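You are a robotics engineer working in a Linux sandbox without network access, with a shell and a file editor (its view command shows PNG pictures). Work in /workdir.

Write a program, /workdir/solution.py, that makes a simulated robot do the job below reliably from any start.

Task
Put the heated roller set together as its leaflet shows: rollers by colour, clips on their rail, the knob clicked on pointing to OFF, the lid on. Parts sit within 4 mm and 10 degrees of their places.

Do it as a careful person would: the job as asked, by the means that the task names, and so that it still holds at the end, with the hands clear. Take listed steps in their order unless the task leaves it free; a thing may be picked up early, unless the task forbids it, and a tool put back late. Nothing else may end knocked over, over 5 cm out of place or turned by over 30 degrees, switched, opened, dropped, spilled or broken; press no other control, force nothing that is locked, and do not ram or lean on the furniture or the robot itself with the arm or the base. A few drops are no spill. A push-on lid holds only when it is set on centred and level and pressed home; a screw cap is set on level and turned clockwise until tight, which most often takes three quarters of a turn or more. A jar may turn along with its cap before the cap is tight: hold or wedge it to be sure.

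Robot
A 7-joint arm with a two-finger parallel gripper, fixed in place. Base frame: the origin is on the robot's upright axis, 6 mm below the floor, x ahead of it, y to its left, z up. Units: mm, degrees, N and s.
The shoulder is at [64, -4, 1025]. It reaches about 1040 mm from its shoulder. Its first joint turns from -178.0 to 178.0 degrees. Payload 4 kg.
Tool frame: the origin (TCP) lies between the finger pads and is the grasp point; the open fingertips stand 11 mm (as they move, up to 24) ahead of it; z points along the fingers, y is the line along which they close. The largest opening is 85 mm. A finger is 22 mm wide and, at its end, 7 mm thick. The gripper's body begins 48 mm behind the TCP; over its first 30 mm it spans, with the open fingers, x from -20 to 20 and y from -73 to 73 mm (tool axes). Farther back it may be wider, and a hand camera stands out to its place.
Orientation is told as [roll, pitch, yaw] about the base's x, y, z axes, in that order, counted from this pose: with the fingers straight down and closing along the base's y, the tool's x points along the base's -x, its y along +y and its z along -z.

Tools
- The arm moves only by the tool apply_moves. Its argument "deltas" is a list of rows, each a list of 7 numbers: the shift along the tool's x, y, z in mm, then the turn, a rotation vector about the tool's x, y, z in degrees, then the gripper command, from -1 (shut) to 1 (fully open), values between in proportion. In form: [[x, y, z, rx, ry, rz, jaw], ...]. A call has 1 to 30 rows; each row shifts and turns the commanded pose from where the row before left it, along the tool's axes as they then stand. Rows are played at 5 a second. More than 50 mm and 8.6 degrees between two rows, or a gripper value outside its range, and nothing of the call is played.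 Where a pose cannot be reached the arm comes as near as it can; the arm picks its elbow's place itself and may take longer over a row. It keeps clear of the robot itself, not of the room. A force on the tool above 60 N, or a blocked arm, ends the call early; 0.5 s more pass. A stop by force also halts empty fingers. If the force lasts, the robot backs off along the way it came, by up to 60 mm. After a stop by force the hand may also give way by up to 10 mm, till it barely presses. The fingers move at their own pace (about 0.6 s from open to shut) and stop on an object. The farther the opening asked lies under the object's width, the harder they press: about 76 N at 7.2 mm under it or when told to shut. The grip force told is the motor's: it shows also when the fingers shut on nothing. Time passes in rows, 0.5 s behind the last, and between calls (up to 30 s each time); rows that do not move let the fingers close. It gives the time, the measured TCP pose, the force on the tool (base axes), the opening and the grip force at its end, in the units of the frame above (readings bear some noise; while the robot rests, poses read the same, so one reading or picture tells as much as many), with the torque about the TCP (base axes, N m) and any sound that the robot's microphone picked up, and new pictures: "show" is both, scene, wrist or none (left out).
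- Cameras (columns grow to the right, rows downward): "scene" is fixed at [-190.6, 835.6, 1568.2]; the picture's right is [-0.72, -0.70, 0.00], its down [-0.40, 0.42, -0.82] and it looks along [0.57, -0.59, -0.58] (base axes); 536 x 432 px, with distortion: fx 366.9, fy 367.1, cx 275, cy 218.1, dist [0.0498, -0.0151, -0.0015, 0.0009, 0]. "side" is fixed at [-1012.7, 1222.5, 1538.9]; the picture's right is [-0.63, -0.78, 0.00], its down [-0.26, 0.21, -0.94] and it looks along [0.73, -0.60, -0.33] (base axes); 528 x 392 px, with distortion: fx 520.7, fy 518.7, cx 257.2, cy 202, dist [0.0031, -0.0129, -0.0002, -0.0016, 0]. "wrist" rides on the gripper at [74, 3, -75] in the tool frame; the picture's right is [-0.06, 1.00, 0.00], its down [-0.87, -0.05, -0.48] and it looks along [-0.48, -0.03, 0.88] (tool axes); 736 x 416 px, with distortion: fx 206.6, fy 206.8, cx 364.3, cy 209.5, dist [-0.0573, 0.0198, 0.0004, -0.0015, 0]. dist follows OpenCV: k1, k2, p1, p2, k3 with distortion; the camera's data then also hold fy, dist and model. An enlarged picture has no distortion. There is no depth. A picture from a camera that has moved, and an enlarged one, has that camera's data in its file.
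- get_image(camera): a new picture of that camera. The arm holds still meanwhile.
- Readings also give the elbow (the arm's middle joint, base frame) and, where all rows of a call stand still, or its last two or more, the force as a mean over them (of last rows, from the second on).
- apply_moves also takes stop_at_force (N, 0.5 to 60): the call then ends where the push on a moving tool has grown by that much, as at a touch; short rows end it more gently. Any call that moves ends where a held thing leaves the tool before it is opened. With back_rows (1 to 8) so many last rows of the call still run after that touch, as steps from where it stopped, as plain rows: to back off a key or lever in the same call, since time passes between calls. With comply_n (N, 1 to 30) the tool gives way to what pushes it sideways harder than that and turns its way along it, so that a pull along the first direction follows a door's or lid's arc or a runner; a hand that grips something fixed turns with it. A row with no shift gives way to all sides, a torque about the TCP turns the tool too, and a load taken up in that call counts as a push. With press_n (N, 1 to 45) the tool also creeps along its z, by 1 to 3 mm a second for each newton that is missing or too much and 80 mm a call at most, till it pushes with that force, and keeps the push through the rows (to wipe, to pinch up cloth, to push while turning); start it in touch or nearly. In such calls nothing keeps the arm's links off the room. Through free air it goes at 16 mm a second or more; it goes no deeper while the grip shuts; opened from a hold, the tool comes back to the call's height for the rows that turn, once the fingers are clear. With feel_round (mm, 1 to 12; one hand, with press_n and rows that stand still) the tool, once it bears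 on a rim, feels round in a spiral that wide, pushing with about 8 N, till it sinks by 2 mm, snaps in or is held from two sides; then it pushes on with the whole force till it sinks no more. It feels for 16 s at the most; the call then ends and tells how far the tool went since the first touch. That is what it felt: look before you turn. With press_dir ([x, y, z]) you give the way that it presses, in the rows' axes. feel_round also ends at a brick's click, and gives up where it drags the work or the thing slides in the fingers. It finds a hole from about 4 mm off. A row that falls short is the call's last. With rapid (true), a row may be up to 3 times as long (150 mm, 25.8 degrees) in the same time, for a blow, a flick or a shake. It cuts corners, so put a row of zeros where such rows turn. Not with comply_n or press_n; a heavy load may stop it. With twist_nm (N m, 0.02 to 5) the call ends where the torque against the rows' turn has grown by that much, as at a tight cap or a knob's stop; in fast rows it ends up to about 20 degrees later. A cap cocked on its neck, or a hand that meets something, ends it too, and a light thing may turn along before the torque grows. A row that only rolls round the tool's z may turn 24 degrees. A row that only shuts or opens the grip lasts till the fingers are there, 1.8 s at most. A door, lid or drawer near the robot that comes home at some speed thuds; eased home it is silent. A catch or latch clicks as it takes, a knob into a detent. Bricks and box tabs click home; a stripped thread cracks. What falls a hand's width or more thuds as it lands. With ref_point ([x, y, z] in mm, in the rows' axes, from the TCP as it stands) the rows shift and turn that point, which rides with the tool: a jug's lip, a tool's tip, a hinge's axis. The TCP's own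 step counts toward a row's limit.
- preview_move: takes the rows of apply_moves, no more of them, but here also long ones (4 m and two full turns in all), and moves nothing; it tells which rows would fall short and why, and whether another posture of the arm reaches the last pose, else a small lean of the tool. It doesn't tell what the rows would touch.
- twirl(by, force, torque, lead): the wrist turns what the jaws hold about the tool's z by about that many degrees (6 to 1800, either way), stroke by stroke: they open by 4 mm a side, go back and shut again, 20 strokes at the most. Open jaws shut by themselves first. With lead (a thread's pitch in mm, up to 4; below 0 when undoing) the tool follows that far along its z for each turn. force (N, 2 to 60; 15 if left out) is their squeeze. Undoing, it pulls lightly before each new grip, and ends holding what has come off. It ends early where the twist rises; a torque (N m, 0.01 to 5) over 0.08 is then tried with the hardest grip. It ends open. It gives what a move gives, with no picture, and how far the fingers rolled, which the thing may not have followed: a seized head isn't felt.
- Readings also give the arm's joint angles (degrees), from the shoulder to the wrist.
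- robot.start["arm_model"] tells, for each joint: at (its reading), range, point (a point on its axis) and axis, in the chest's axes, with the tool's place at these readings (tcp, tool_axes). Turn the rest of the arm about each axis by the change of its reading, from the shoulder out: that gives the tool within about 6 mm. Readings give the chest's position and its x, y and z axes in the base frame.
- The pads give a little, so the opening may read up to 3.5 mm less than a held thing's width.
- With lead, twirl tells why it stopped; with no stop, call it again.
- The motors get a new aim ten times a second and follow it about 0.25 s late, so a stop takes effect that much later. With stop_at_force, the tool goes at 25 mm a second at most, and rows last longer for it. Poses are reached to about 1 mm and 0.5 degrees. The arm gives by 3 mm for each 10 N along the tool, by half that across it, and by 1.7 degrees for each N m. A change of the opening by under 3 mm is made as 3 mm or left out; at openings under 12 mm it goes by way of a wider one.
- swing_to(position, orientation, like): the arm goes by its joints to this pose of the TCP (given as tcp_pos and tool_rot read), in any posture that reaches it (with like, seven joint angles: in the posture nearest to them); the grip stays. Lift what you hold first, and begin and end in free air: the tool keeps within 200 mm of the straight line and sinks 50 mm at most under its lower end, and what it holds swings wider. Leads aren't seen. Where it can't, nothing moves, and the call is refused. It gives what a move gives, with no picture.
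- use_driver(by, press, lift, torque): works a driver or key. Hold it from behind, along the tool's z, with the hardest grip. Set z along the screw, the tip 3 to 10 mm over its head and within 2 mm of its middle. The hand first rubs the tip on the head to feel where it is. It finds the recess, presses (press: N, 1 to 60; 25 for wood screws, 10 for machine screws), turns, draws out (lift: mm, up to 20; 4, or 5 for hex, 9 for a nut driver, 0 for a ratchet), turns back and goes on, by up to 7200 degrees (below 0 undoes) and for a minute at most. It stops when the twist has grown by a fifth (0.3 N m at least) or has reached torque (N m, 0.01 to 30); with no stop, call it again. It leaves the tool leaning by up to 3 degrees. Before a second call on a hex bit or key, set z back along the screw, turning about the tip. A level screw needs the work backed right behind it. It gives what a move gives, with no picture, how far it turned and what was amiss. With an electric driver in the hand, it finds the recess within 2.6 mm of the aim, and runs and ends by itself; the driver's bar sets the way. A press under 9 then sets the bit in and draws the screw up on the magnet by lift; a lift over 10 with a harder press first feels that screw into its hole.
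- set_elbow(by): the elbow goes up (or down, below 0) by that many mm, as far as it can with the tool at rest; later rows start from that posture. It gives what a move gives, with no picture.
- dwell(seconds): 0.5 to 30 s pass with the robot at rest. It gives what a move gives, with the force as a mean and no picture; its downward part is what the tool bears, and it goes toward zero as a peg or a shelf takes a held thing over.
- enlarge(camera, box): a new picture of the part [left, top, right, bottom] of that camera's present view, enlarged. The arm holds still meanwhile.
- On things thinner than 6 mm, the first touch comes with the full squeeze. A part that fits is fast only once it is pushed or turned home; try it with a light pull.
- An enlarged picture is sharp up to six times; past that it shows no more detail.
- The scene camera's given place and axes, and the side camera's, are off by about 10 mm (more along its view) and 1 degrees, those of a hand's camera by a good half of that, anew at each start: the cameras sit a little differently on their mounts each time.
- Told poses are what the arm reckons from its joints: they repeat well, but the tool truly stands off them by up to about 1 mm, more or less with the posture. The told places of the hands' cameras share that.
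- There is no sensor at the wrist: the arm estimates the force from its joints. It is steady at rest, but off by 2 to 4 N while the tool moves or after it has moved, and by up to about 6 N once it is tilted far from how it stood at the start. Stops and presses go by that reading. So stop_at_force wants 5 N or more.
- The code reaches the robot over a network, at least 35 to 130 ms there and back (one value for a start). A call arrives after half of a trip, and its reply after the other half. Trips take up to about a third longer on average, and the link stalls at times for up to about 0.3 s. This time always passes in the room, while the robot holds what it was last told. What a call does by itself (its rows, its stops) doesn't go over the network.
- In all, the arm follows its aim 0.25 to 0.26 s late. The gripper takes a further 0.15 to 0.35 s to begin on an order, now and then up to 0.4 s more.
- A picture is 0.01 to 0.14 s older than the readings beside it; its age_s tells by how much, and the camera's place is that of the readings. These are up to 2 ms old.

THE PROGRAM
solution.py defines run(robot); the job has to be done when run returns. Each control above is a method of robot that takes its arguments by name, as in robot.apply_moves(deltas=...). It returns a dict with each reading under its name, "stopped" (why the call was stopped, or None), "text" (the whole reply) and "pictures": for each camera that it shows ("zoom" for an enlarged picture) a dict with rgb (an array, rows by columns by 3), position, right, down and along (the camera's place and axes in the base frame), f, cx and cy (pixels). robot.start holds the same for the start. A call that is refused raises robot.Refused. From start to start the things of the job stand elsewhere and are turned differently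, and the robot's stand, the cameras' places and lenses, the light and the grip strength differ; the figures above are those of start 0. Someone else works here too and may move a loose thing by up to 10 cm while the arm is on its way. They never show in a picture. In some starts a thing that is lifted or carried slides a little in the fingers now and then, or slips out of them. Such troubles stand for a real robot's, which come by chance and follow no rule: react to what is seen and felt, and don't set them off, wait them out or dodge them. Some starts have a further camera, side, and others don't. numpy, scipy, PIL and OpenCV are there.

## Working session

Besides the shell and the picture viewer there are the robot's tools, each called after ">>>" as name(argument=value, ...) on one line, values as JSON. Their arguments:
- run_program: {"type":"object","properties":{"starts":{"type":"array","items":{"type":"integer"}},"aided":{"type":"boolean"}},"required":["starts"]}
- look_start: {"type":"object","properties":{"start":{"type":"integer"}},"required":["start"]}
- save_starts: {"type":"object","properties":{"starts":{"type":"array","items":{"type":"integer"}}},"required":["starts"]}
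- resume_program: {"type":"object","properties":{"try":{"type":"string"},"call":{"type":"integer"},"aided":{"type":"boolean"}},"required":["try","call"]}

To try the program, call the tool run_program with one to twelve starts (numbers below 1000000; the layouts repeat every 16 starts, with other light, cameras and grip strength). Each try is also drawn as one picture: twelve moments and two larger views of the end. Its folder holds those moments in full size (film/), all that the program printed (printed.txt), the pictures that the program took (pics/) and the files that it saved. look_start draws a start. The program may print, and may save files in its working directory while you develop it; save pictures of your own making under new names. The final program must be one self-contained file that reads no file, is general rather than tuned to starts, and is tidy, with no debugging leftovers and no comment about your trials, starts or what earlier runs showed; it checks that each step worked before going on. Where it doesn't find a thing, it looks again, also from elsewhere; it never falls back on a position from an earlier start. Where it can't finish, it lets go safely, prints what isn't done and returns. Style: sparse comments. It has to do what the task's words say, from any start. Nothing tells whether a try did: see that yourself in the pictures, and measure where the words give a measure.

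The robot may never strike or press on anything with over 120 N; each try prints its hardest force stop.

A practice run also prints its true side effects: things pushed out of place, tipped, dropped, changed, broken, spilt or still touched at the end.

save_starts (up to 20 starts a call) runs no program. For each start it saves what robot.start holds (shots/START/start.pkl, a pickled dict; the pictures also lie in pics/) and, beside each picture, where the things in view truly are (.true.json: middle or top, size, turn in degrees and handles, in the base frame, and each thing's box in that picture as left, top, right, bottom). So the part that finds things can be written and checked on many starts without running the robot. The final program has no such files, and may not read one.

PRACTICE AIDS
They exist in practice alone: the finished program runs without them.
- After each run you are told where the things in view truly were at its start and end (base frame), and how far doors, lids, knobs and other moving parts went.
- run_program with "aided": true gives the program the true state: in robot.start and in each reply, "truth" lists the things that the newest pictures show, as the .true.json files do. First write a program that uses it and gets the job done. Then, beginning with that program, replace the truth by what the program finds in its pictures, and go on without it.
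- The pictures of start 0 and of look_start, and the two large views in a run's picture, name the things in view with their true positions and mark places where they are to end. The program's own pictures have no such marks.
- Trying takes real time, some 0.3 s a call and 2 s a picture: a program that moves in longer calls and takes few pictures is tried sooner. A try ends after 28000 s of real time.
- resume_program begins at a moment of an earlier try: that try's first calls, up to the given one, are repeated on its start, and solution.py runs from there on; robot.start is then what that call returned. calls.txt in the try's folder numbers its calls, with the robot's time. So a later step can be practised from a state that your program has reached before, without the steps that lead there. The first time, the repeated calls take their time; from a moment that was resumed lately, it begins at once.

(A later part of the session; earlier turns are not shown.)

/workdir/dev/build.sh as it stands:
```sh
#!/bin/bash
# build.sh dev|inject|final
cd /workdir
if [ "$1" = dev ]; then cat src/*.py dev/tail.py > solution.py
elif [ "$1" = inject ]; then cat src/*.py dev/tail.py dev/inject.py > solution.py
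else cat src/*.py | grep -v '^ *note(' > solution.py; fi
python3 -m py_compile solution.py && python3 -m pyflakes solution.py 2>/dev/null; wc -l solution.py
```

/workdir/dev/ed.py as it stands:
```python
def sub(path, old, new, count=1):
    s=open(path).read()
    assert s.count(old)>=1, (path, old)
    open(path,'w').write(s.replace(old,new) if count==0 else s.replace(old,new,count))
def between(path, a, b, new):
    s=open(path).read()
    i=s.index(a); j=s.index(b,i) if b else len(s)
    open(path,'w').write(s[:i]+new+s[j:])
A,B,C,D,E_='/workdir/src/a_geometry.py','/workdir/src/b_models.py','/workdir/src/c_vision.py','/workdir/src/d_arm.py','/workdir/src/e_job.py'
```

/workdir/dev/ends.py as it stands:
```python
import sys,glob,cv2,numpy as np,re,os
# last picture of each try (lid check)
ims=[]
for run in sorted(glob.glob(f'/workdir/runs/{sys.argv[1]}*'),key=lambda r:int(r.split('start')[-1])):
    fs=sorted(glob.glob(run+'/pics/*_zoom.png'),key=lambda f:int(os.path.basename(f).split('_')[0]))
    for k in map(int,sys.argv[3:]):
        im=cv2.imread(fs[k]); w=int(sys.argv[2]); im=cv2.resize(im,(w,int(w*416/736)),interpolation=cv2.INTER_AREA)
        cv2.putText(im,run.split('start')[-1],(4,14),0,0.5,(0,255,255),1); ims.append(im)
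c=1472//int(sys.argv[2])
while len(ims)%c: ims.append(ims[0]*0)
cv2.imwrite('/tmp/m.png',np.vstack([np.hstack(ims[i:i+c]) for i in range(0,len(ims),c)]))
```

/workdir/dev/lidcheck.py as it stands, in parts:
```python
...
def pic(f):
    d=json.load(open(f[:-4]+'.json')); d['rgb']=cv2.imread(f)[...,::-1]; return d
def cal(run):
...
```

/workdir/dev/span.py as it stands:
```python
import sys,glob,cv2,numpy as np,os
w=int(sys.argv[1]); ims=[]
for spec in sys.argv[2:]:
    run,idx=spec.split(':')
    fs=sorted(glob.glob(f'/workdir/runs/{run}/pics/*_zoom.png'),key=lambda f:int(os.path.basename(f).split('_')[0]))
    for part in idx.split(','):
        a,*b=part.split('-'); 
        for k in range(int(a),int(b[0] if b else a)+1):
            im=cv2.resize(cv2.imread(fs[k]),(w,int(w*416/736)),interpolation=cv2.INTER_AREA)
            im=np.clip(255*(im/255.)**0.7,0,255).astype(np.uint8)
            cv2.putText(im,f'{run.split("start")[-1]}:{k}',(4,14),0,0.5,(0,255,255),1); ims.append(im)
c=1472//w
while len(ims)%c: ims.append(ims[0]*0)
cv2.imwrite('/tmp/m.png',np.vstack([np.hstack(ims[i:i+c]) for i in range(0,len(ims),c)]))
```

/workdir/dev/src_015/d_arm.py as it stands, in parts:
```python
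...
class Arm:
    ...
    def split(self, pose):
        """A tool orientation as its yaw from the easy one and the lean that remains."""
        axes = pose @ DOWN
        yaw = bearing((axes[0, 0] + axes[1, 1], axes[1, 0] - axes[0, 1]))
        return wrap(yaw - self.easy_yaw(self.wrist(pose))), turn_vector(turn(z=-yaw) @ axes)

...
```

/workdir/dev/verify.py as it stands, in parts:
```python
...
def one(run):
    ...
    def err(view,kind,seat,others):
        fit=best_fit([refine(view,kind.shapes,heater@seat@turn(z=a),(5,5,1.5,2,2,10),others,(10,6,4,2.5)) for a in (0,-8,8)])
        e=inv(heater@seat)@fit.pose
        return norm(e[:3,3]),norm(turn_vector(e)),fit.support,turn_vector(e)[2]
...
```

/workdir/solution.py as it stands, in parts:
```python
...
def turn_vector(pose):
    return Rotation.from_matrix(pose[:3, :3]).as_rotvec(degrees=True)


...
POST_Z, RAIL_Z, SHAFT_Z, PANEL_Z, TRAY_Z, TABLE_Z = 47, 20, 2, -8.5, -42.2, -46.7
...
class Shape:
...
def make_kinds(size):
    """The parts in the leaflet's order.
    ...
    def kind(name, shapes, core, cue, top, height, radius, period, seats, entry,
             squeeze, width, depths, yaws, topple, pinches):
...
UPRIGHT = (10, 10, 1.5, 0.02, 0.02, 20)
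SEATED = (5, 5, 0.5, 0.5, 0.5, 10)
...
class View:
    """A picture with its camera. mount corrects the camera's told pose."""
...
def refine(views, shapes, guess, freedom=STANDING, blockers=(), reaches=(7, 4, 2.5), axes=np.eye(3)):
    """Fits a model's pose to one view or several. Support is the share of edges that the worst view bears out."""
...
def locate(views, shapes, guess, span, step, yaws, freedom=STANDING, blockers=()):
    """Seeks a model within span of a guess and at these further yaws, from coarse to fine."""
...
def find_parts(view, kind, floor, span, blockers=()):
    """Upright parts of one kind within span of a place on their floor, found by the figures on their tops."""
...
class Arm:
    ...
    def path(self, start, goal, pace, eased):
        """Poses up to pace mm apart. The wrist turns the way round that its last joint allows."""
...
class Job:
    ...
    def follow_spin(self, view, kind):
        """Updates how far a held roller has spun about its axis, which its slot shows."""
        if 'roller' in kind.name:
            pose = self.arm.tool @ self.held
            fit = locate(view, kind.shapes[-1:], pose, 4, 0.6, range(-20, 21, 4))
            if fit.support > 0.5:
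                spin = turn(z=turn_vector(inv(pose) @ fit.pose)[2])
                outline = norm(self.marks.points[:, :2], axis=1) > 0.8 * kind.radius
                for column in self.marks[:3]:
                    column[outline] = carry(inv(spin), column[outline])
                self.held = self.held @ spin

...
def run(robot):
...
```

View /tmp/m.png

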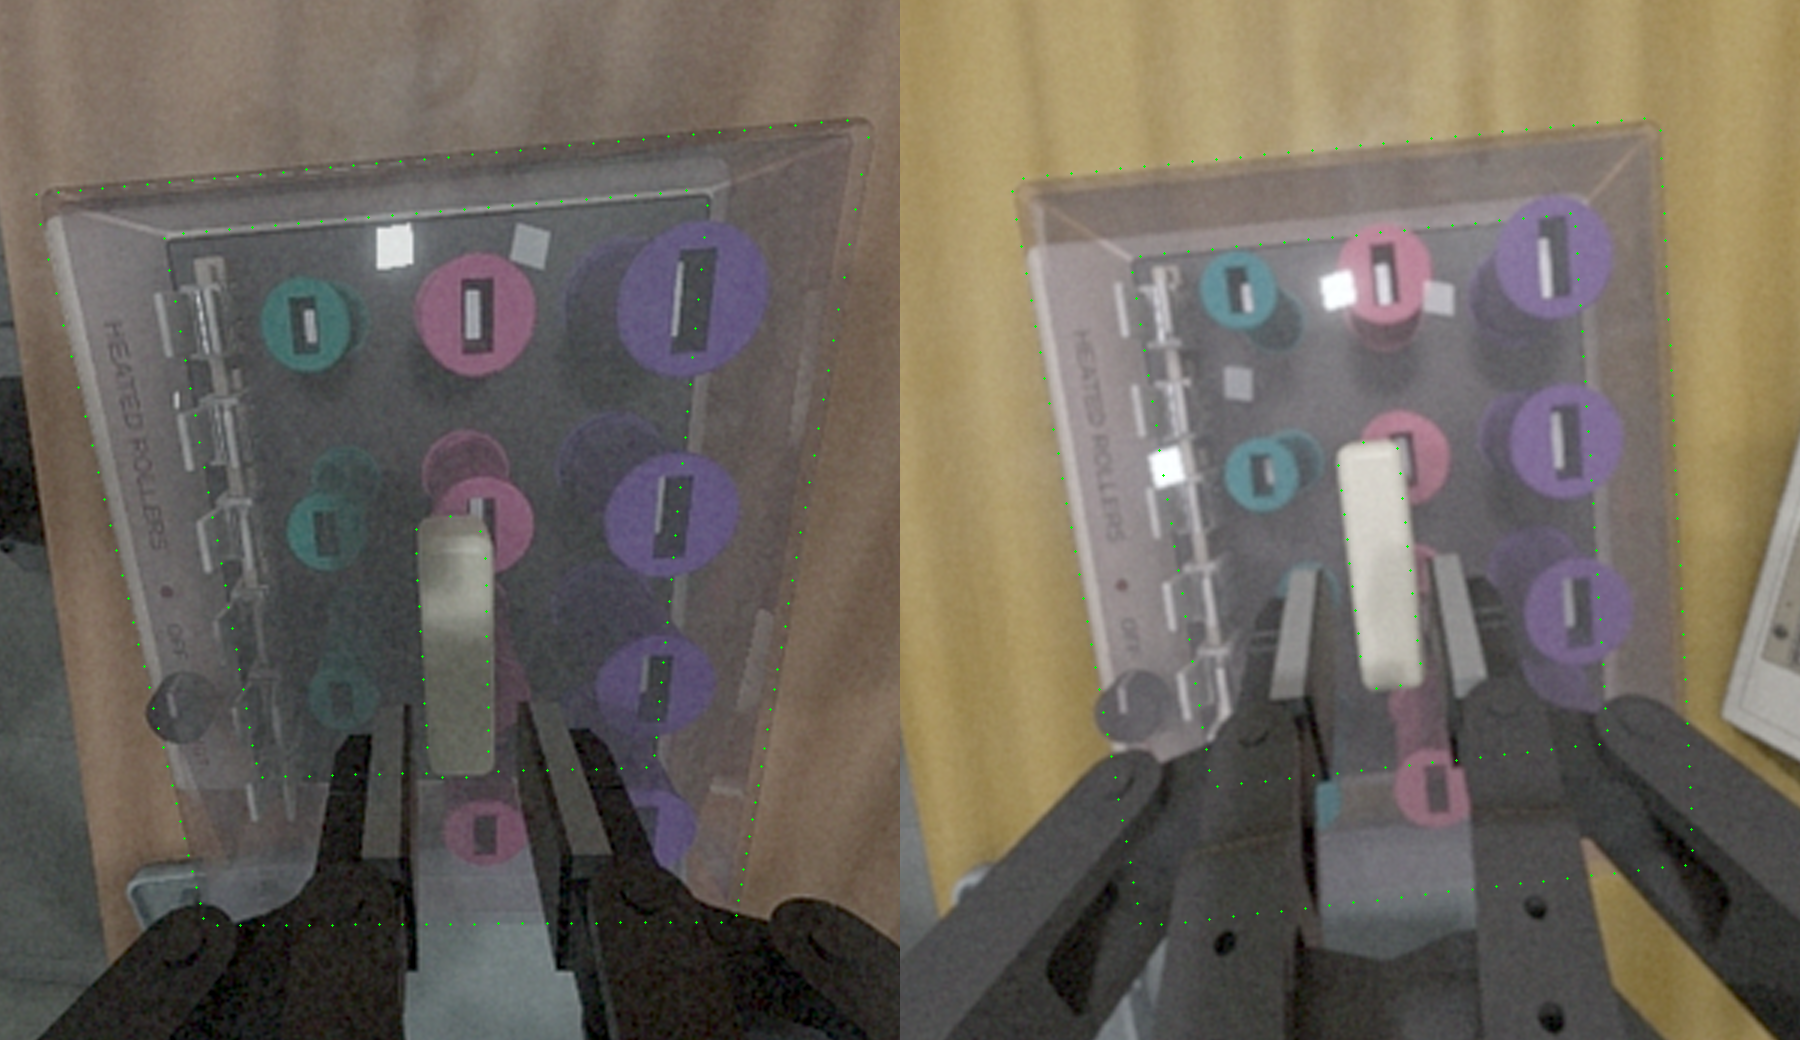

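```bash
cd /workdir && cp solution.py dev/final_028.py && cp -r src dev/src_028 && cat > dev/knobspin.py <<'E'
import sys; sys.path.insert(0,'/workdir/dev')
from lidcheck import *
from multiprocessing import Pool
def one(run):
    fs,mount,heater,size=cal(run); knob=make_kinds(size)[4]
    L=[l.split() for l in open(run+'/calls.txt')]; n=[];c=0
    for l in L:
        if l[3]=='enlarge': n.append(c);c=0
        else:c+=1
    kk=max(i for i in range(len(n)-1) if n[i]>=5); k=max(i for i in range(kk) if n[i]>=5)
    out=[]
    for k in [k]+([102] if run.endswith('54') else []):
        V=[View(pic(fs[i]),mount) for i in range(k-4,k+1)]
        z=heater[2,3]+size*TRAY_Z; d=V[0].pose[:3,:3]@np.r_[(V[0].size/2-V[0].centre)/V[0].focal,1]; floor=V[0].eye+d*(z-V[0].eye[2])/d[2]
        p=find_parts(V[0],knob,floor,150)[0].pose
        p=refine(V[1],knob.shapes,p,UPRIGHT,(),(12,7,4,2.5)).pose
        s=run[-2:]
        g=locate(V[2],knob.shapes[-1:],p,4,0.6,range(-20,21,4)); s+=' at grip %5.1f (%.2f) %s'%(turn_vector(inv(p)@g.pose)[2],g.support,(inv(p)@g.pose)[:2,3])
        q=V[3].pose@inv(V[2].pose)@p
        g=locate(V[3],knob.shapes[-1:],q,4,0.6,range(-20,21,4)); s+=' over seat %5.1f (%.2f) %s'%(turn_vector(inv(q)@g.pose)[2],g.support,(inv(q)@g.pose)[:2,3])
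        seat=heater@knob.seats[0]
        g=refine(V[4],knob.shapes,seat,SEATED,(),(10,6,4,2.5)); s+=' placed %5.1f (%.2f)'%(turn_vector(inv(seat)@g.pose)[2],g.support)
        g=locate(V[4],knob.shapes[-1:],seat,4,0.6,range(-20,21,4)); s+=' by pointer %5.1f (%.2f)'%(turn_vector(inv(seat)@g.pose)[2],g.support)
        out.append(s)
    return '\n'.join(out)
runs=sorted([r for a in sys.argv[1:] for r in glob.glob(f'/workdir/runs/{a}*')],key=lambda r:int(r.split('start')[-1]))
with Pool(4) as p:
    for o in p.imap(one,runs): print(o,flush=True)
E
OMP_NUM_THREADS=1 OPENBLAS_NUM_THREADS=1 timeout 560 python3 dev/knobspin.py 027 028
```

```text
30 at grip  -1.1 (0.81) [-1.4 -0.2] over seat  -1.3 (0.93) [-1.7 -0.2] placed  -0.6 (0.49) by pointer  -0.6 (0.72)
31 at grip  -3.8 (0.51) [-0.9  0.8] over seat  -9.7 (0.93) [-1.4  0.1] placed  -6.6 (0.57) by pointer -11.3 (0.56)
33 at grip  -3.4 (0.85) [0.1 0.5] over seat  -1.8 (0.79) [0.2 0.3] placed  -2.5 (0.53) by pointer  -5.3 (0.57)
36 at grip  -7.3 (0.74) [-0.3  0.9] over seat  -3.6 (0.93) [-0.6  0.2] placed  -1.1 (0.50) by pointer  -2.7 (0.54)
37 at grip  -2.8 (0.69) [-0.1 -0.5] over seat  -2.9 (0.90) [-0.5 -0.4] placed  -0.2 (0.52) by pointer  -1.4 (0.90)
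39 at grip  -2.2 (0.88) [-0.4  0.1] over seat  -2.0 (0.97) [-0.4  0. ] placed  -0.7 (0.54) by pointer  -1.3 (0.65)
40 at grip  -2.5 (0.88) [0.4 0.3] over seat  -1.7 (0.97) [0.4 0.1] placed  -0.8 (0.51) by pointer   0.8 (0.54)
41 at grip  -3.6 (0.91) [-1.3  0.6] over seat  -3.2 (0.65) [-1.3  0.5] placed   1.7 (0.53) by pointer  -2.3 (0.56)
42 at grip   0.2 (0.93) [0.  0.2] over seat   0.3 (0.78) [0.1 0.2] placed   1.0 (0.59) by pointer   0.5 (0.86)
43 at grip  -2.8 (0.91) [-1.2 -0.3] over seat  -2.5 (0.62) [-1.6 -0.3] placed  -3.2 (0.51) by pointer  -3.2 (0.55)
48 at grip   0.2 (0.89) [-0.2 -0.4] over seat   0.2 (0.92) [-0.3 -0.4] placed  -0.6 (0.46) by pointer  -0.1 (0.89)
54 at grip  -2.6 (0.94) [-1.7  0.8] over seat  -2.2 (0.88) [-1.7  0.8] placed   1.0 (0.52) by pointer   2.3 (0.59)
54 at grip  -2.8 (0.91) [-0.9 -0.2] over seat -15.1 (0.70) [-1.1  0.1] placed  -8.4 (0.59) by pointer  -8.0 (0.57)
```

```bash
cd /workdir && python3 - <<'E'
exec(open('/workdir/dev/ed.py').read())
sub(E_, '''        """Updates how far a held roller has spun about its axis, which its slot shows."""
        if 'roller' in kind.name:''',
'''        """Updates how far a round part has spun in the fingers, which its slot or its pointer shows."""
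        if kind.round:''')
E
dev/build.sh final; diff solution.py dev/final_028.py; md5sum solution.py
```

```text
1513 solution.py
1342,1343c1342,1343
<         """Updates how far a round part has spun in the fingers, which its slot or its pointer shows."""
<         if kind.round:
---
>         """Updates how far a held roller has spun about its axis, which its slot shows."""
>         if 'roller' in kind.name:
ec8fb416b06ed4adc8f1f6fc64b1859e  solution.py
```

>>> run_program(starts=[47])

```text
start 47: the program ran to its end; ended at 609 s after 350 calls; force stops 0; side effects: none; picture: runs/029_start47/film.png
truly, at the start (base frame, mm): roller heater middle [441.0, 507.0, 737.0], turned -64.0 degrees; large hair roller middle [686.0, 303.0, 726.0], turned -133.0 degrees; large hair roller middle [615.0, 179.0, 726.0], turned -113.0 degrees; large hair roller middle [617.0, 246.0, 726.0], turned 65.0 degrees; large hair roller middle [650.0, 360.0, 726.0], turned 67.0 degrees; medium hair roller middle [524.0, 303.0, 726.0], turned -82.0 degrees; medium hair roller middle [710.0, 196.0, 726.0], turned 95.0 degrees; medium hair roller middle [623.0, 293.0, 726.0], turned 12.0 degrees; medium hair roller middle [565.0, 216.0, 726.0], turned 77.0 degrees; small hair roller middle [712.0, 246.0, 726.0], turned -137.0 degrees; small hair roller middle [565.0, 275.0, 726.0], turned -51.0 degrees; small hair roller middle [583.0, 323.0, 726.0], turned 57.0 degrees; small hair roller middle [663.0, 182.0, 726.0], turned 35.0 degrees; roller clip middle [446.0, 252.0, 718.0], turned 118.0 degrees; roller clip middle [452.0, 212.0, 716.0], turned 122.0 degrees; roller clip middle [471.0, 172.0, 716.0], turned 103.0 degrees
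truly, at the end (base frame, mm): roller heater middle [441.0, 507.0, 737.0], turned -64.0 degrees; large hair roller middle [474.0, 611.0, 765.0], turned -64.0 degrees; large hair roller middle [497.0, 564.0, 765.0], turned -64.0 degrees; large hair roller middle [544.0, 469.0, 765.0], turned 116.0 degrees; large hair roller middle [521.0, 516.0, 765.0], turned 116.0 degrees; medium hair roller middle [476.0, 494.0, 765.0], turned -64.0 degrees; medium hair roller middle [500.0, 446.0, 765.0], turned 115.0 degrees; medium hair roller middle [429.0, 590.0, 765.0], turned -64.0 degrees; medium hair roller middle [453.0, 542.0, 765.0], turned 116.0 degrees; small hair roller middle [462.0, 429.0, 765.0], turned -64.0 degrees; small hair roller middle [392.0, 572.0, 765.0], turned -65.0 degrees; small hair roller middle [415.0, 523.0, 765.0], turned -64.0 degrees; small hair roller middle [438.0, 476.0, 765.0], turned -64.0 degrees; roller clip middle [418.0, 442.0, 758.0], turned 116.0 degrees; roller clip middle [432.0, 412.0, 758.0], turned 116.0 degrees; roller clip middle [403.0, 471.0, 758.0], turned 116.0 degrees
The set is put together.
```

>>> run_program(starts=[44,45,46,49,50,51,52,53,55,64,70])

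```text
start 44: the program ran to its end; ended at 578 s after 350 calls; force stops 0; side effects: none; picture: runs/030_start44/film.png
truly, at the start (base frame, mm): roller heater middle [214.0, 638.0, 692.0], turned -18.0 degrees; large hair roller middle [458.0, 579.0, 681.0], turned -179.0 degrees; large hair roller middle [481.0, 392.0, 681.0], turned 31.0 degrees; large hair roller middle [452.0, 505.0, 681.0], turned 165.0 degrees; large hair roller middle [392.0, 602.0, 681.0], turned 71.0 degrees; medium hair roller middle [351.0, 519.0, 681.0], turned 21.0 degrees; medium hair roller middle [542.0, 531.0, 681.0], turned 106.0 degrees; medium hair roller middle [424.0, 545.0, 681.0], turned -73.0 degrees; medium hair roller middle [426.0, 447.0, 681.0], turned -88.0 degrees; small hair roller middle [496.0, 527.0, 681.0], turned 152.0 degrees; small hair roller middle [404.0, 483.0, 681.0], turned -125.0 degrees; small hair roller middle [392.0, 562.0, 681.0], turned 41.0 degrees; small hair roller middle [502.0, 465.0, 681.0], turned 3.0 degrees; roller clip middle [297.0, 416.0, 672.0], turned 138.0 degrees; roller clip middle [339.0, 415.0, 672.0], turned 158.0 degrees; roller clip middle [378.0, 356.0, 672.0], turned 131.0 degrees
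truly, at the end (base frame, mm): roller heater middle [214.0, 638.0, 692.0], turned -18.0 degrees; large hair roller middle [306.0, 681.0, 718.0], turned 161.0 degrees; large hair roller middle [166.0, 728.0, 718.0], turned -19.0 degrees; large hair roller middle [212.0, 712.0, 718.0], turned 161.0 degrees; large hair roller middle [260.0, 697.0, 718.0], turned -19.0 degrees; medium hair roller middle [245.0, 654.0, 718.0], turned -19.0 degrees; medium hair roller middle [152.0, 684.0, 718.0], turned 162.0 degrees; medium hair roller middle [292.0, 638.0, 718.0], turned -19.0 degrees; medium hair roller middle [198.0, 669.0, 718.0], turned 161.0 degrees; small hair roller middle [279.0, 601.0, 718.0], turned 161.0 degrees; small hair roller middle [139.0, 648.0, 718.0], turned -19.0 degrees; small hair roller middle [233.0, 617.0, 718.0], turned -19.0 degrees; small hair roller middle [186.0, 633.0, 718.0], turned -19.0 degrees; roller clip middle [186.0, 599.0, 711.0], turned 162.0 degrees; roller clip middle [214.0, 589.0, 711.0], turned 162.0 degrees; roller clip middle [271.0, 570.0, 711.0], turned 162.0 degrees
The set is put together.

start 45: the program ran to its end; ended at 590 s after 355 calls; force stops 0; side effects: none; picture: runs/030_start45/film.png
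truly, at the start (base frame, mm): roller heater middle [121.0, 529.0, 716.0], turned -30.0 degrees; large hair roller middle [379.0, 482.0, 705.0], turned 43.0 degrees; large hair roller middle [446.0, 326.0, 705.0], turned -145.0 degrees; large hair roller middle [397.0, 412.0, 705.0], turned 18.0 degrees; large hair roller middle [314.0, 491.0, 705.0], turned 82.0 degrees; medium hair roller middle [265.0, 417.0, 705.0], turned 147.0 degrees; medium hair roller middle [467.0, 457.0, 705.0], turned 140.0 degrees; medium hair roller middle [351.0, 418.0, 705.0], turned 6.0 degrees; medium hair roller middle [384.0, 348.0, 705.0], turned 47.0 degrees; small hair roller middle [437.0, 486.0, 705.0], turned 62.0 degrees; small hair roller middle [336.0, 376.0, 705.0], turned 152.0 degrees; small hair roller middle [322.0, 447.0, 705.0], turned -116.0 degrees; small hair roller middle [464.0, 382.0, 705.0], turned 139.0 degrees; roller clip middle [248.0, 298.0, 695.0], turned 170.0 degrees; roller clip middle [288.0, 297.0, 697.0], turned 158.0 degrees; roller clip middle [339.0, 261.0, 695.0], turned 150.0 degrees
truly, at the end (base frame, mm): roller heater middle [121.0, 529.0, 716.0], turned -30.0 degrees; large hair roller middle [224.0, 552.0, 744.0], turned -31.0 degrees; large hair roller middle [136.0, 605.0, 744.0], turned 149.0 degrees; large hair roller middle [180.0, 579.0, 744.0], turned -31.0 degrees; large hair roller middle [91.0, 631.0, 744.0], turned -31.0 degrees; medium hair roller middle [111.0, 563.0, 744.0], turned 149.0 degrees; medium hair roller middle [156.0, 538.0, 744.0], turned 149.0 degrees; medium hair roller middle [200.0, 511.0, 744.0], turned -31.0 degrees; medium hair roller middle [67.0, 590.0, 744.0], turned -31.0 degrees; small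 hair roller middle [91.0, 529.0, 744.0], turned -31.0 degrees; small hair roller middle [180.0, 477.0, 744.0], turned 150.0 degrees; small hair roller middle [136.0, 502.0, 744.0], turned 149.0 degrees; small hair roller middle [46.0, 555.0, 744.0], turned 150.0 degrees; roller clip middle [108.0, 479.0, 736.0], turned 150.0 degrees; roller clip middle [82.0, 496.0, 736.0], turned 150.0 degrees; roller clip middle [28.0, 528.0, 736.0], turned 150.0 degrees
The set is put together.

start 46: the program ran to its end; ended at 603 s after 354 calls; force stops 0; side effects: none; picture: runs/030_start46/film.png
truly, at the start (base frame, mm): roller heater middle [266.0, 416.0, 711.0], turned -39.0 degrees; large hair roller middle [519.0, 326.0, 700.0], turned 51.0 degrees; large hair roller middle [547.0, 159.0, 700.0], turned -125.0 degrees; large hair roller middle [521.0, 254.0, 700.0], turned 134.0 degrees; large hair roller middle [458.0, 353.0, 700.0], turned -90.0 degrees; medium hair roller middle [410.0, 251.0, 700.0], turned 51.0 degrees; medium hair roller middle [616.0, 266.0, 700.0], turned -3.0 degrees; medium hair roller middle [481.0, 290.0, 700.0], turned -17.0 degrees; medium hair roller middle [504.0, 197.0, 700.0], turned -64.0 degrees; small hair roller middle [557.0, 295.0, 700.0], turned -69.0 degrees; small hair roller middle [455.0, 215.0, 700.0], turned 159.0 degrees; small hair roller middle [436.0, 287.0, 700.0], turned -77.0 degrees; small hair roller middle [553.0, 218.0, 700.0], turned -136.0 degrees; roller clip middle [365.0, 159.0, 691.0], turned 153.0 degrees; roller clip middle [400.0, 139.0, 691.0], turned 149.0 degrees; roller clip middle [445.0, 143.0, 691.0], turned 148.0 degrees
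truly, at the end (base frame, mm): roller heater middle [266.0, 416.0, 711.0], turned -39.0 degrees; large hair roller middle [370.0, 423.0, 738.0], turned -39.0 degrees; large hair roller middle [331.0, 455.0, 738.0], turned 141.0 degrees; large hair roller middle [252.0, 519.0, 738.0], turned -39.0 degrees; large hair roller middle [291.0, 488.0, 738.0], turned 141.0 degrees; medium hair roller middle [262.0, 450.0, 738.0], turned -39.0 degrees; medium hair roller middle [223.0, 482.0, 738.0], turned -39.0 degrees; medium hair roller middle [301.0, 418.0, 738.0], turned -39.0 degrees; medium hair roller middle [341.0, 387.0, 738.0], turned -39.0 degrees; small hair roller middle [237.0, 420.0, 738.0], turned -39.0 degrees; small hair roller middle [276.0, 389.0, 738.0], turned -38.0 degrees; small hair roller middle [198.0, 452.0, 738.0], turned -39.0 degrees; small hair roller middle [316.0, 357.0, 738.0], turned 140.0 degrees; roller clip middle [295.0, 331.0, 730.0], turned 141.0 degrees; roller clip middle [272.0, 350.0, 730.0], turned 141.0 degrees; roller clip middle [199.0, 409.0, 730.0], turned 141.0 degrees
The set is put together.

start 49: the program ran to its end; ended at 614 s after 355 calls; force stops 0; side effects: none; picture: runs/030_start49/film.png
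truly, at the start (base frame, mm): roller heater middle [306.0, 455.0, 721.0], turned -48.0 degrees; large hair roller middle [574.0, 325.0, 709.0], turned -116.0 degrees; large hair roller middle [536.0, 161.0, 709.0], turned -94.0 degrees; large hair roller middle [534.0, 224.0, 709.0], turned 96.0 degrees; large hair roller middle [546.0, 387.0, 709.0], turned 94.0 degrees; medium hair roller middle [438.0, 288.0, 709.0], turned -45.0 degrees; medium hair roller middle [611.0, 222.0, 709.0], turned -37.0 degrees; medium hair roller middle [527.0, 297.0, 709.0], turned 92.0 degrees; medium hair roller middle [479.0, 211.0, 709.0], turned 79.0 degrees; small hair roller middle [588.0, 286.0, 709.0], turned 39.0 degrees; small hair roller middle [453.0, 249.0, 709.0], turned 18.0 degrees; small hair roller middle [502.0, 327.0, 709.0], turned 157.0 degrees; small hair roller middle [572.0, 182.0, 709.0], turned 11.0 degrees; roller clip middle [357.0, 255.0, 702.0], turned 119.0 degrees; roller clip middle [368.0, 214.0, 700.0], turned 114.0 degrees; roller clip middle [412.0, 185.0, 700.0], turned 109.0 degrees
truly, at the end (base frame, mm): roller heater middle [306.0, 455.0, 721.0], turned -48.0 degrees; large hair roller middle [309.0, 560.0, 748.0], turned 132.0 degrees; large hair roller middle [377.0, 484.0, 748.0], turned 132.0 degrees; large hair roller middle [342.0, 522.0, 748.0], turned -48.0 degrees; large hair roller middle [411.0, 447.0, 748.0], turned -48.0 degrees; medium hair roller middle [376.0, 414.0, 748.0], turned -48.0 degrees; medium hair roller middle [308.0, 491.0, 748.0], turned -48.0 degrees; medium hair roller middle [342.0, 453.0, 748.0], turned 132.0 degrees; medium hair roller middle [273.0, 529.0, 748.0], turned 132.0 degrees; small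 hair roller middle [312.0, 426.0, 748.0], turned -48.0 degrees; small hair roller middle [278.0, 464.0, 748.0], turned -48.0 degrees; small hair roller middle [243.0, 501.0, 748.0], turned 132.0 degrees; small hair roller middle [347.0, 388.0, 748.0], turned -48.0 degrees; roller clip middle [238.0, 458.0, 740.0], turned 132.0 degrees; roller clip middle [281.0, 410.0, 740.0], turned 133.0 degrees; roller clip middle [217.0, 481.0, 740.0], turned 132.0 degrees
The set is put together.

start 50: the program ran to its end; ended at 597 s after 349 calls; force stops 0; side effects: none; picture: runs/030_start50/film.png
truly, at the start (base frame, mm): roller heater middle [279.0, 438.0, 698.0], turned -56.0 degrees; large hair roller middle [502.0, 332.0, 687.0], turned -78.0 degrees; large hair roller middle [455.0, 186.0, 687.0], turned -122.0 degrees; large hair roller middle [500.0, 238.0, 687.0], turned -58.0 degrees; large hair roller middle [467.0, 386.0, 687.0], turned 96.0 degrees; medium hair roller middle [369.0, 307.0, 687.0], turned 168.0 degrees; medium hair roller middle [563.0, 244.0, 687.0], turned -105.0 degrees; medium hair roller middle [474.0, 279.0, 687.0], turned -101.0 degrees; medium hair roller middle [445.0, 236.0, 687.0], turned -5.0 degrees; small hair roller middle [524.0, 274.0, 687.0], turned -142.0 degrees; small hair roller middle [411.0, 249.0, 687.0], turned 108.0 degrees; small hair roller middle [449.0, 349.0, 687.0], turned 9.0 degrees; small hair roller middle [543.0, 201.0, 687.0], turned -172.0 degrees; roller clip middle [307.0, 246.0, 677.0], turned 122.0 degrees; roller clip middle [334.0, 224.0, 679.0], turned 124.0 degrees; roller clip middle [351.0, 169.0, 677.0], turned 128.0 degrees
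truly, at the end (base frame, mm): roller heater middle [279.0, 439.0, 698.0], turned -56.0 degrees; large hair roller middle [323.0, 498.0, 724.0], turned -57.0 degrees; large hair roller middle [378.0, 417.0, 724.0], turned 124.0 degrees; large hair roller middle [351.0, 458.0, 724.0], turned -55.0 degrees; large hair roller middle [295.0, 540.0, 724.0], turned 124.0 degrees; medium hair roller middle [313.0, 431.0, 724.0], turned 124.0 degrees; medium hair roller middle [341.0, 391.0, 724.0], turned 124.0 degrees; medium hair roller middle [257.0, 513.0, 724.0], turned 124.0 degrees; medium hair roller middle [285.0, 473.0, 724.0], turned 124.0 degrees; small hair roller middle [253.0, 450.0, 724.0], turned 124.0 degrees; small hair roller middle [309.0, 369.0, 724.0], turned 123.0 degrees; small hair roller middle [225.0, 491.0, 724.0], turned -56.0 degrees; small hair roller middle [281.0, 410.0, 724.0], turned 124.0 degrees; roller clip middle [283.0, 351.0, 716.0], turned 124.0 degrees; roller clip middle [266.0, 376.0, 716.0], turned 124.0 degrees; roller clip middle [249.0, 400.0, 716.0], turned 124.0 degrees
The set is put together.

start 51: the program ran to its end; ended at 661 s after 393 calls; force stops 0; side effects: none; picture: runs/030_start51/film.png
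truly, at the start (base frame, mm): roller heater middle [323.0, 463.0, 723.0], turned -42.0 degrees; large hair roller middle [578.0, 401.0, 712.0], turned -116.0 degrees; large hair roller middle [583.0, 241.0, 712.0], turned -137.0 degrees; large hair roller middle [576.0, 326.0, 712.0], turned 36.0 degrees; large hair roller middle [522.0, 425.0, 712.0], turned 80.0 degrees; medium hair roller middle [443.0, 360.0, 712.0], turned 173.0 degrees; medium hair roller middle [647.0, 293.0, 712.0], turned 160.0 degrees; medium hair roller middle [532.0, 335.0, 712.0], turned -40.0 degrees; medium hair roller middle [543.0, 278.0, 712.0], turned -125.0 degrees; small hair roller middle [620.0, 363.0, 712.0], turned 116.0 degrees; small hair roller middle [470.0, 309.0, 712.0], turned -8.0 degrees; small hair roller middle [508.0, 371.0, 712.0], turned 130.0 degrees; small hair roller middle [623.0, 263.0, 712.0], turned 137.0 degrees; roller clip middle [367.0, 273.0, 703.0], turned 150.0 degrees; roller clip middle [416.0, 228.0, 703.0], turned 125.0 degrees; roller clip middle [452.0, 195.0, 703.0], turned 134.0 degrees
truly, at the end (base frame, mm): roller heater middle [323.0, 463.0, 723.0], turned -42.0 degrees; large hair roller middle [429.0, 465.0, 750.0], turned 138.0 degrees; large hair roller middle [353.0, 534.0, 750.0], turned 138.0 degrees; large hair roller middle [315.0, 569.0, 750.0], turned -42.0 degrees; large hair roller middle [391.0, 499.0, 750.0], turned -42.0 degrees; medium hair roller middle [321.0, 499.0, 750.0], turned -38.0 degrees; medium hair roller middle [397.0, 430.0, 750.0], turned 137.0 degrees; medium hair roller middle [283.0, 533.0, 750.0], turned -43.0 degrees; medium hair roller middle [359.0, 465.0, 750.0], turned 137.0 degrees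; small hair roller middle [370.0, 400.0, 750.0], turned 138.0 degrees; small hair roller middle [256.0, 503.0, 750.0], turned 138.0 degrees; small hair roller middle [332.0, 435.0, 750.0], turned 137.0 degrees; small hair roller middle [294.0, 469.0, 750.0], turned 137.0 degrees; roller clip middle [350.0, 375.0, 743.0], turned 138.0 degrees; roller clip middle [302.0, 416.0, 743.0], turned 137.0 degrees; roller clip middle [278.0, 439.0, 743.0], turned 138.0 degrees
The set is put together.

start 52: the program ran to its end; ended at 583 s after 350 calls; force stops 0; side effects: none; picture: runs/030_start52/film.png
truly, at the start (base frame, mm): roller heater middle [399.0, 584.0, 769.0], turned -36.0 degrees; large hair roller middle [637.0, 487.0, 757.0], turned 96.0 degrees; large hair roller middle [646.0, 277.0, 757.0], turned 12.0 degrees; large hair roller middle [642.0, 369.0, 757.0], turned 9.0 degrees; large hair roller middle [582.0, 528.0, 757.0], turned -129.0 degrees; medium hair roller middle [518.0, 391.0, 757.0], turned 14.0 degrees; medium hair roller middle [716.0, 391.0, 757.0], turned 155.0 degrees; medium hair roller middle [592.0, 431.0, 757.0], turned -116.0 degrees; medium hair roller middle [622.0, 327.0, 757.0], turned 45.0 degrees; small hair roller middle [677.0, 415.0, 757.0], turned -111.0 degrees; small hair roller middle [572.0, 382.0, 757.0], turned 35.0 degrees; small hair roller middle [542.0, 471.0, 757.0], turned 27.0 degrees; small hair roller middle [684.0, 363.0, 757.0], turned 45.0 degrees; roller clip middle [448.0, 300.0, 747.0], turned 140.0 degrees; roller clip middle [489.0, 270.0, 747.0], turned -52.0 degrees; roller clip middle [524.0, 250.0, 747.0], turned 136.0 degrees
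truly, at the end (base frame, mm): roller heater middle [399.0, 584.0, 769.0], turned -36.0 degrees; large hair roller middle [378.0, 696.0, 798.0], turned 144.0 degrees; large hair roller middle [512.0, 598.0, 798.0], turned -36.0 degrees; large hair roller middle [467.0, 631.0, 798.0], turned -37.0 degrees; large hair roller middle [422.0, 664.0, 798.0], turned -36.0 degrees; medium hair roller middle [347.0, 655.0, 798.0], turned -37.0 degrees; medium hair roller middle [482.0, 557.0, 798.0], turned 144.0 degrees; medium hair roller middle [437.0, 590.0, 798.0], turned -37.0 degrees; medium hair roller middle [392.0, 623.0, 798.0], turned 144.0 degrees; small hair roller middle [411.0, 555.0, 798.0], turned -36.0 degrees; small hair roller middle [322.0, 620.0, 798.0], turned 143.0 degrees; small hair roller middle [367.0, 587.0, 798.0], turned -36.0 degrees; small hair roller middle [456.0, 522.0, 798.0], turned 143.0 degrees; roller clip middle [353.0, 553.0, 790.0], turned 143.0 degrees; roller clip middle [436.0, 493.0, 790.0], turned -36.0 degrees; roller clip middle [409.0, 512.0, 790.0], turned 144.0 degrees
The set is put together.

start 53: the program ran to its end; ended at 605 s after 350 calls; force stops 0; side effects: none; picture: runs/030_start53/film.png
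truly, at the start (base frame, mm): roller heater middle [364.0, 442.0, 733.0], turned -24.0 degrees; large hair roller middle [582.0, 379.0, 721.0], turned 85.0 degrees; large hair roller middle [627.0, 227.0, 721.0], turned -24.0 degrees; large hair roller middle [616.0, 282.0, 721.0], turned 20.0 degrees; large hair roller middle [536.0, 402.0, 721.0], turned 26.0 degrees; medium hair roller middle [469.0, 283.0, 721.0], turned 110.0 degrees; medium hair roller middle [666.0, 318.0, 721.0], turned 46.0 degrees; medium hair roller middle [573.0, 329.0, 721.0], turned -138.0 degrees; medium hair roller middle [576.0, 255.0, 721.0], turned -72.0 degrees; small hair roller middle [640.0, 368.0, 721.0], turned 108.0 degrees; small hair roller middle [527.0, 278.0, 721.0], turned 135.0 degrees; small hair roller middle [500.0, 334.0, 721.0], turned 38.0 degrees; small hair roller middle [673.0, 267.0, 721.0], turned -16.0 degrees; roller clip middle [430.0, 192.0, 712.0], turned 139.0 degrees; roller clip middle [467.0, 181.0, 712.0], turned 161.0 degrees; roller clip middle [503.0, 154.0, 712.0], turned 153.0 degrees
truly, at the end (base frame, mm): roller heater middle [364.0, 442.0, 733.0], turned -24.0 degrees; large hair roller middle [464.0, 477.0, 760.0], turned -24.0 degrees; large hair roller middle [323.0, 540.0, 760.0], turned 156.0 degrees; large hair roller middle [370.0, 518.0, 760.0], turned -24.0 degrees; large hair roller middle [417.0, 498.0, 760.0], turned -23.0 degrees; medium hair roller middle [445.0, 433.0, 760.0], turned 156.0 degrees; medium hair roller middle [397.0, 454.0, 760.0], turned 157.0 degrees; medium hair roller middle [303.0, 496.0, 760.0], turned 156.0 degrees; medium hair roller middle [350.0, 475.0, 760.0], turned -25.0 degrees;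 small hair roller middle [381.0, 417.0, 760.0], turned 158.0 degrees; small hair roller middle [334.0, 438.0, 760.0], turned 156.0 degrees; small hair roller middle [287.0, 459.0, 760.0], turned -24.0 degrees; small hair roller middle [428.0, 396.0, 760.0], turned -24.0 degrees; roller clip middle [387.0, 378.0, 752.0], turned 156.0 degrees; roller clip middle [416.0, 365.0, 752.0], turned 156.0 degrees; roller clip middle [357.0, 391.0, 752.0], turned 154.0 degrees
The set is put together.

start 55: the program ran to its end; ended at 625 s after 353 calls; force stops 0; side effects: none; picture: runs/030_start55/film.png
truly, at the start (base frame, mm): roller heater middle [285.0, 492.0, 719.0], turned -51.0 degrees; large hair roller middle [508.0, 384.0, 707.0], turned 61.0 degrees; large hair roller middle [497.0, 212.0, 707.0], turned -180.0 degrees; large hair roller middle [510.0, 302.0, 707.0], turned 62.0 degrees; large hair roller middle [457.0, 429.0, 707.0], turned -34.0 degrees; medium hair roller middle [396.0, 322.0, 707.0], turned -141.0 degrees; medium hair roller middle [573.0, 303.0, 707.0], turned 12.0 degrees; medium hair roller middle [474.0, 335.0, 707.0], turned -83.0 degrees; medium hair roller middle [469.0, 266.0, 707.0], turned -115.0 degrees; small hair roller middle [528.0, 338.0, 707.0], turned -87.0 degrees; small hair roller middle [423.0, 266.0, 707.0], turned 153.0 degrees; small hair roller middle [429.0, 368.0, 707.0], turned 58.0 degrees; small hair roller middle [558.0, 236.0, 707.0], turned -71.0 degrees; roller clip middle [314.0, 227.0, 698.0], turned 143.0 degrees; roller clip middle [352.0, 215.0, 700.0], turned 138.0 degrees; roller clip middle [382.0, 189.0, 700.0], turned 138.0 degrees
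truly, at the end (base frame, mm): roller heater middle [285.0, 492.0, 719.0], turned -51.0 degrees; large hair roller middle [325.0, 559.0, 746.0], turned -51.0 degrees; large hair roller middle [291.0, 598.0, 746.0], turned -51.0 degrees; large hair roller middle [390.0, 479.0, 746.0], turned 130.0 degrees; large hair roller middle [357.0, 518.0, 746.0], turned 129.0 degrees; medium hair roller middle [354.0, 449.0, 746.0], turned 129.0 degrees; medium hair roller middle [255.0, 568.0, 746.0], turned -51.0 degrees; medium hair roller middle [288.0, 528.0, 746.0], turned -51.0 degrees; medium hair roller middle [321.0, 488.0, 746.0], turned -51.0 degrees; small hair roller middle [290.0, 462.0, 746.0], turned -51.0 degrees; small hair roller middle [322.0, 423.0, 746.0], turned 129.0 degrees; small hair roller middle [224.0, 542.0, 746.0], turned -51.0 degrees; small hair roller middle [257.0, 503.0, 746.0], turned -52.0 degrees; roller clip middle [297.0, 401.0, 738.0], turned 129.0 degrees; roller clip middle [277.0, 425.0, 738.0], turned 129.0 degrees; roller clip middle [256.0, 450.0, 738.0], turned 129.0 degrees
The set is put together.

start 64: the program ran to its end; ended at 573 s after 347 calls; force stops 0; side effects: none; picture: runs/030_start64/film.png
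truly, at the start (base frame, mm): roller heater middle [483.0, 476.0, 680.0], turned -52.0 degrees; large hair roller middle [709.0, 293.0, 669.0], turned 31.0 degrees; large hair roller middle [633.0, 154.0, 669.0], turned 155.0 degrees; large hair roller middle [676.0, 236.0, 669.0], turned -96.0 degrees; large hair roller middle [683.0, 357.0, 669.0], turned 84.0 degrees; medium hair roller middle [598.0, 314.0, 669.0], turned -140.0 degrees; medium hair roller middle [758.0, 208.0, 669.0], turned 158.0 degrees; medium hair roller middle [647.0, 293.0, 669.0], turned 99.0 degrees; medium hair roller middle [630.0, 233.0, 669.0], turned 95.0 degrees; small hair roller middle [715.0, 238.0, 669.0], turned -98.0 degrees; small hair roller middle [591.0, 260.0, 669.0], turned 117.0 degrees; small hair roller middle [630.0, 327.0, 669.0], turned -18.0 degrees; small hair roller middle [672.0, 193.0, 669.0], turned -106.0 degrees; roller clip middle [488.0, 276.0, 661.0], turned 114.0 degrees; roller clip middle [517.0, 244.0, 662.0], turned 109.0 degrees; roller clip middle [515.0, 205.0, 661.0], turned 105.0 degrees
truly, at the end (base frame, mm): roller heater middle [483.0, 476.0, 680.0], turned -52.0 degrees; large hair roller middle [551.0, 499.0, 705.0], turned -52.0 degrees; large hair roller middle [581.0, 461.0, 705.0], turned -52.0 degrees; large hair roller middle [521.0, 536.0, 705.0], turned -52.0 degrees; large hair roller middle [492.0, 574.0, 705.0], turned 129.0 degrees; medium hair roller middle [516.0, 471.0, 705.0], turned -52.0 degrees; medium hair roller middle [546.0, 434.0, 705.0], turned 128.0 degrees; medium hair roller middle [457.0, 546.0, 705.0], turned 128.0 degrees; medium hair roller middle [486.0, 509.0, 705.0], turned 128.0 degrees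; small hair roller middle [517.0, 410.0, 705.0], turned -52.0 degrees; small hair roller middle [428.0, 524.0, 705.0], turned 127.0 degrees; small hair roller middle [457.0, 486.0, 705.0], turned 128.0 degrees; small hair roller middle [487.0, 449.0, 705.0], turned -52.0 degrees; roller clip middle [456.0, 436.0, 698.0], turned 128.0 degrees; roller clip middle [421.0, 483.0, 698.0], turned 128.0 degrees; roller clip middle [438.0, 461.0, 698.0], turned 128.0 degrees
The set is put together.

start 70: the program ran to its end; ended at 587 s after 344 calls; force stops 0; side effects: none; picture: runs/030_start70/film.png
truly, at the start (base frame, mm): roller heater middle [278.0, 555.0, 783.0], turned -37.0 degrees; large hair roller middle [590.0, 468.0, 771.0], turned 60.0 degrees; large hair roller middle [594.0, 290.0, 771.0], turned -20.0 degrees; large hair roller middle [581.0, 396.0, 771.0], turned 72.0 degrees; large hair roller middle [534.0, 508.0, 771.0], turned 8.0 degrees; medium hair roller middle [451.0, 399.0, 771.0], turned -28.0 degrees; medium hair roller middle [665.0, 377.0, 771.0], turned 70.0 degrees; medium hair roller middle [526.0, 451.0, 771.0], turned -52.0 degrees; medium hair roller middle [541.0, 338.0, 771.0], turned 163.0 degrees; small hair roller middle [623.0, 415.0, 771.0], turned -109.0 degrees; small hair roller middle [470.0, 362.0, 771.0], turned 25.0 degrees; small hair roller middle [486.0, 458.0, 771.0], turned -60.0 degrees; small hair roller middle [623.0, 336.0, 771.0], turned 27.0 degrees; roller clip middle [376.0, 357.0, 760.0], turned 140.0 degrees; roller clip middle [409.0, 304.0, 762.0], turned 139.0 degrees; roller clip middle [436.0, 262.0, 760.0], turned 151.0 degrees
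truly, at the end (base frame, mm): roller heater middle [278.0, 556.0, 783.0], turned -36.0 degrees; large hair roller middle [302.0, 636.0, 813.0], turned 145.0 degrees; large hair roller middle [394.0, 569.0, 813.0], turned -36.0 degrees; large hair roller middle [258.0, 669.0, 813.0], turned 143.0 degrees; large hair roller middle [348.0, 603.0, 813.0], turned -37.0 degrees; medium hair roller middle [316.0, 561.0, 813.0], turned -37.0 degrees; medium hair roller middle [362.0, 528.0, 813.0], turned 143.0 degrees; medium hair roller middle [271.0, 595.0, 813.0], turned -36.0 degrees; medium hair roller middle [226.0, 628.0, 813.0], turned 143.0 degrees; small hair roller middle [336.0, 492.0, 813.0], turned -36.0 degrees; small hair roller middle [201.0, 592.0, 813.0], turned 144.0 degrees; small hair roller middle [246.0, 559.0, 813.0], turned -37.0 degrees; small hair roller middle [291.0, 526.0, 813.0], turned -37.0 degrees; roller clip middle [179.0, 564.0, 804.0], turned 143.0 degrees; roller clip middle [260.0, 503.0, 804.0], turned 144.0 degrees; roller clip middle [233.0, 523.0, 804.0], turned 144.0 degrees
The set is put together.
```

```bash
cd /workdir && sed -i 's/(5,5,1.5,2,2,10),others/SEATED if kind is lid else (5,5,1.5,2,2,10),others/' dev/verify.py && OMP_NUM_THREADS=1 OPENBLAS_NUM_THREADS=1 timeout 560 python3 dev/verify.py 029 030 | sed 's/knob before press.*after/knob/'
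python3 - <<'E'
import glob
for run in sorted(glob.glob('/workdir/runs/029*')+glob.glob('/workdir/runs/030*'),key=lambda r:int(r.split('start')[-1])):
    L=[l.split() for l in open(run+'/calls.txt')]
    out=[];c=0
    for l in L:
        if l[3]=='enlarge': out.append(c);c=0
        else:c+=1
    i=7;res=[]
    while i<len(out):
        if out[i:i+3]==[1,1,2] and i+4<len(out) and out[i+3] in(2,3) and out[i+4] in (5,6): res.append('.');i+=5
        else: res.append(f' {i}:{out[i]} ');i+=1
    print(run[-2:],''.join(res))
E
python3 dev/ends.py '0[23][90]_start[4-7]?' 368 -6 -1; cmp solution.py runs/030_start70/solution.py && echo same
```

```text
44 size 0.881 knob 2.0mm 2.3deg (0.82) yaw 2.1 | lid 1.2mm 0.2deg (0.44) | clips worst 1.4mm 1.0deg (least 0.37)
45 size 0.922 knob 1.9mm 1.6deg (0.87) yaw 1.1 | lid 2.2mm 0.3deg (0.53) | clips worst 1.6mm 5.7deg (least 0.37)
46 size 0.901 knob 1.8mm 0.9deg (0.81) yaw 0.3 | lid 0.9mm 0.2deg (0.67) | clips worst 0.8mm 0.7deg (least 0.49)
47 size 0.950 knob 1.9mm 1.0deg (0.81) yaw 0.5 | lid 1.7mm 0.2deg (0.45) | clips worst 1.4mm 3.0deg (least 0.60)
49 size 0.914 knob 1.2mm 2.1deg (0.85) yaw 1.6 | lid 0.5mm 0.3deg (0.59) | clips worst 1.0mm 1.2deg (least 0.58)
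50 size 0.884 knob 1.9mm 1.5deg (0.82) yaw 1.0 | lid 1.0mm 0.4deg (0.51) | clips worst 0.8mm 1.7deg (least 0.60)
51 size 0.916 knob 1.7mm 1.9deg (0.77) yaw 1.7 | lid 1.3mm 0.3deg (0.64) | clips worst 1.4mm 1.1deg (least 0.57)
52 size 0.984 knob 1.7mm 1.0deg (0.77) yaw 0.4 | lid 0.6mm 0.3deg (0.49) | clips worst 1.3mm 0.6deg (least 0.65)
53 size 0.922 knob 1.8mm 3.1deg (0.76) yaw 2.9 | lid 0.7mm 0.3deg (0.38) | clips worst 1.2mm 0.8deg (least 0.60)
55 size 0.922 knob 1.5mm 1.7deg (0.80) yaw 1.2 | lid 2.1mm 0.2deg (0.56) | clips worst 1.7mm 2.2deg (least 0.47)
64 size 0.858 knob 1.7mm 1.5deg (0.79) yaw -1.2 | lid 0.8mm 0.1deg (0.41) | clips worst 0.9mm 1.0deg (least 0.51)
70 size 1.003 knob 1.8mm 1.3deg (0.81) yaw 1.2 | lid 1.6mm 0.2deg (0.58) | clips worst 1.0mm 0.6deg (least 0.70)
44 ............. 72:1 ...... 103:9 .
45  7:1  8:1  9:1  10:2  11:1  12:2  13:2  14:5 ................. 100:1 . 106:7 .
46 .. 17:1  18:1  19:2  20:1  21:2  22:2  23:5 ................ 104:9 .
47 ................... 102:11 .
49  7:1  8:1  9:2  10:1  11:2  12:2  13:5 .................. 104:11 .
50 ................... 102:11 .
51  7:1 ..... 33:1  34:1  35:2  36:2  37:1  38:1  39:1  40:1  41:1  42:1  43:1  44:1 ........ 85:1  86:1  87:2  88:2  89:4  90:4  91:4  92:5 ... 108:1  109:1  110:2  111:2  112:4  113:5 . 119:6 .
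52 .. 17:1  18:1  19:2  20:1  21:2  22:2  23:5 ................ 104:7 .
53 ....... 42:1 ............ 103:6 .
55  7:1  8:1  9:2  10:1  11:2  12:2  13:5 ................. 99:1 . 105:5  106:1 .
64 ............. 72:1 ...... 103:7 .
70 ................... 102:6 .
same
```

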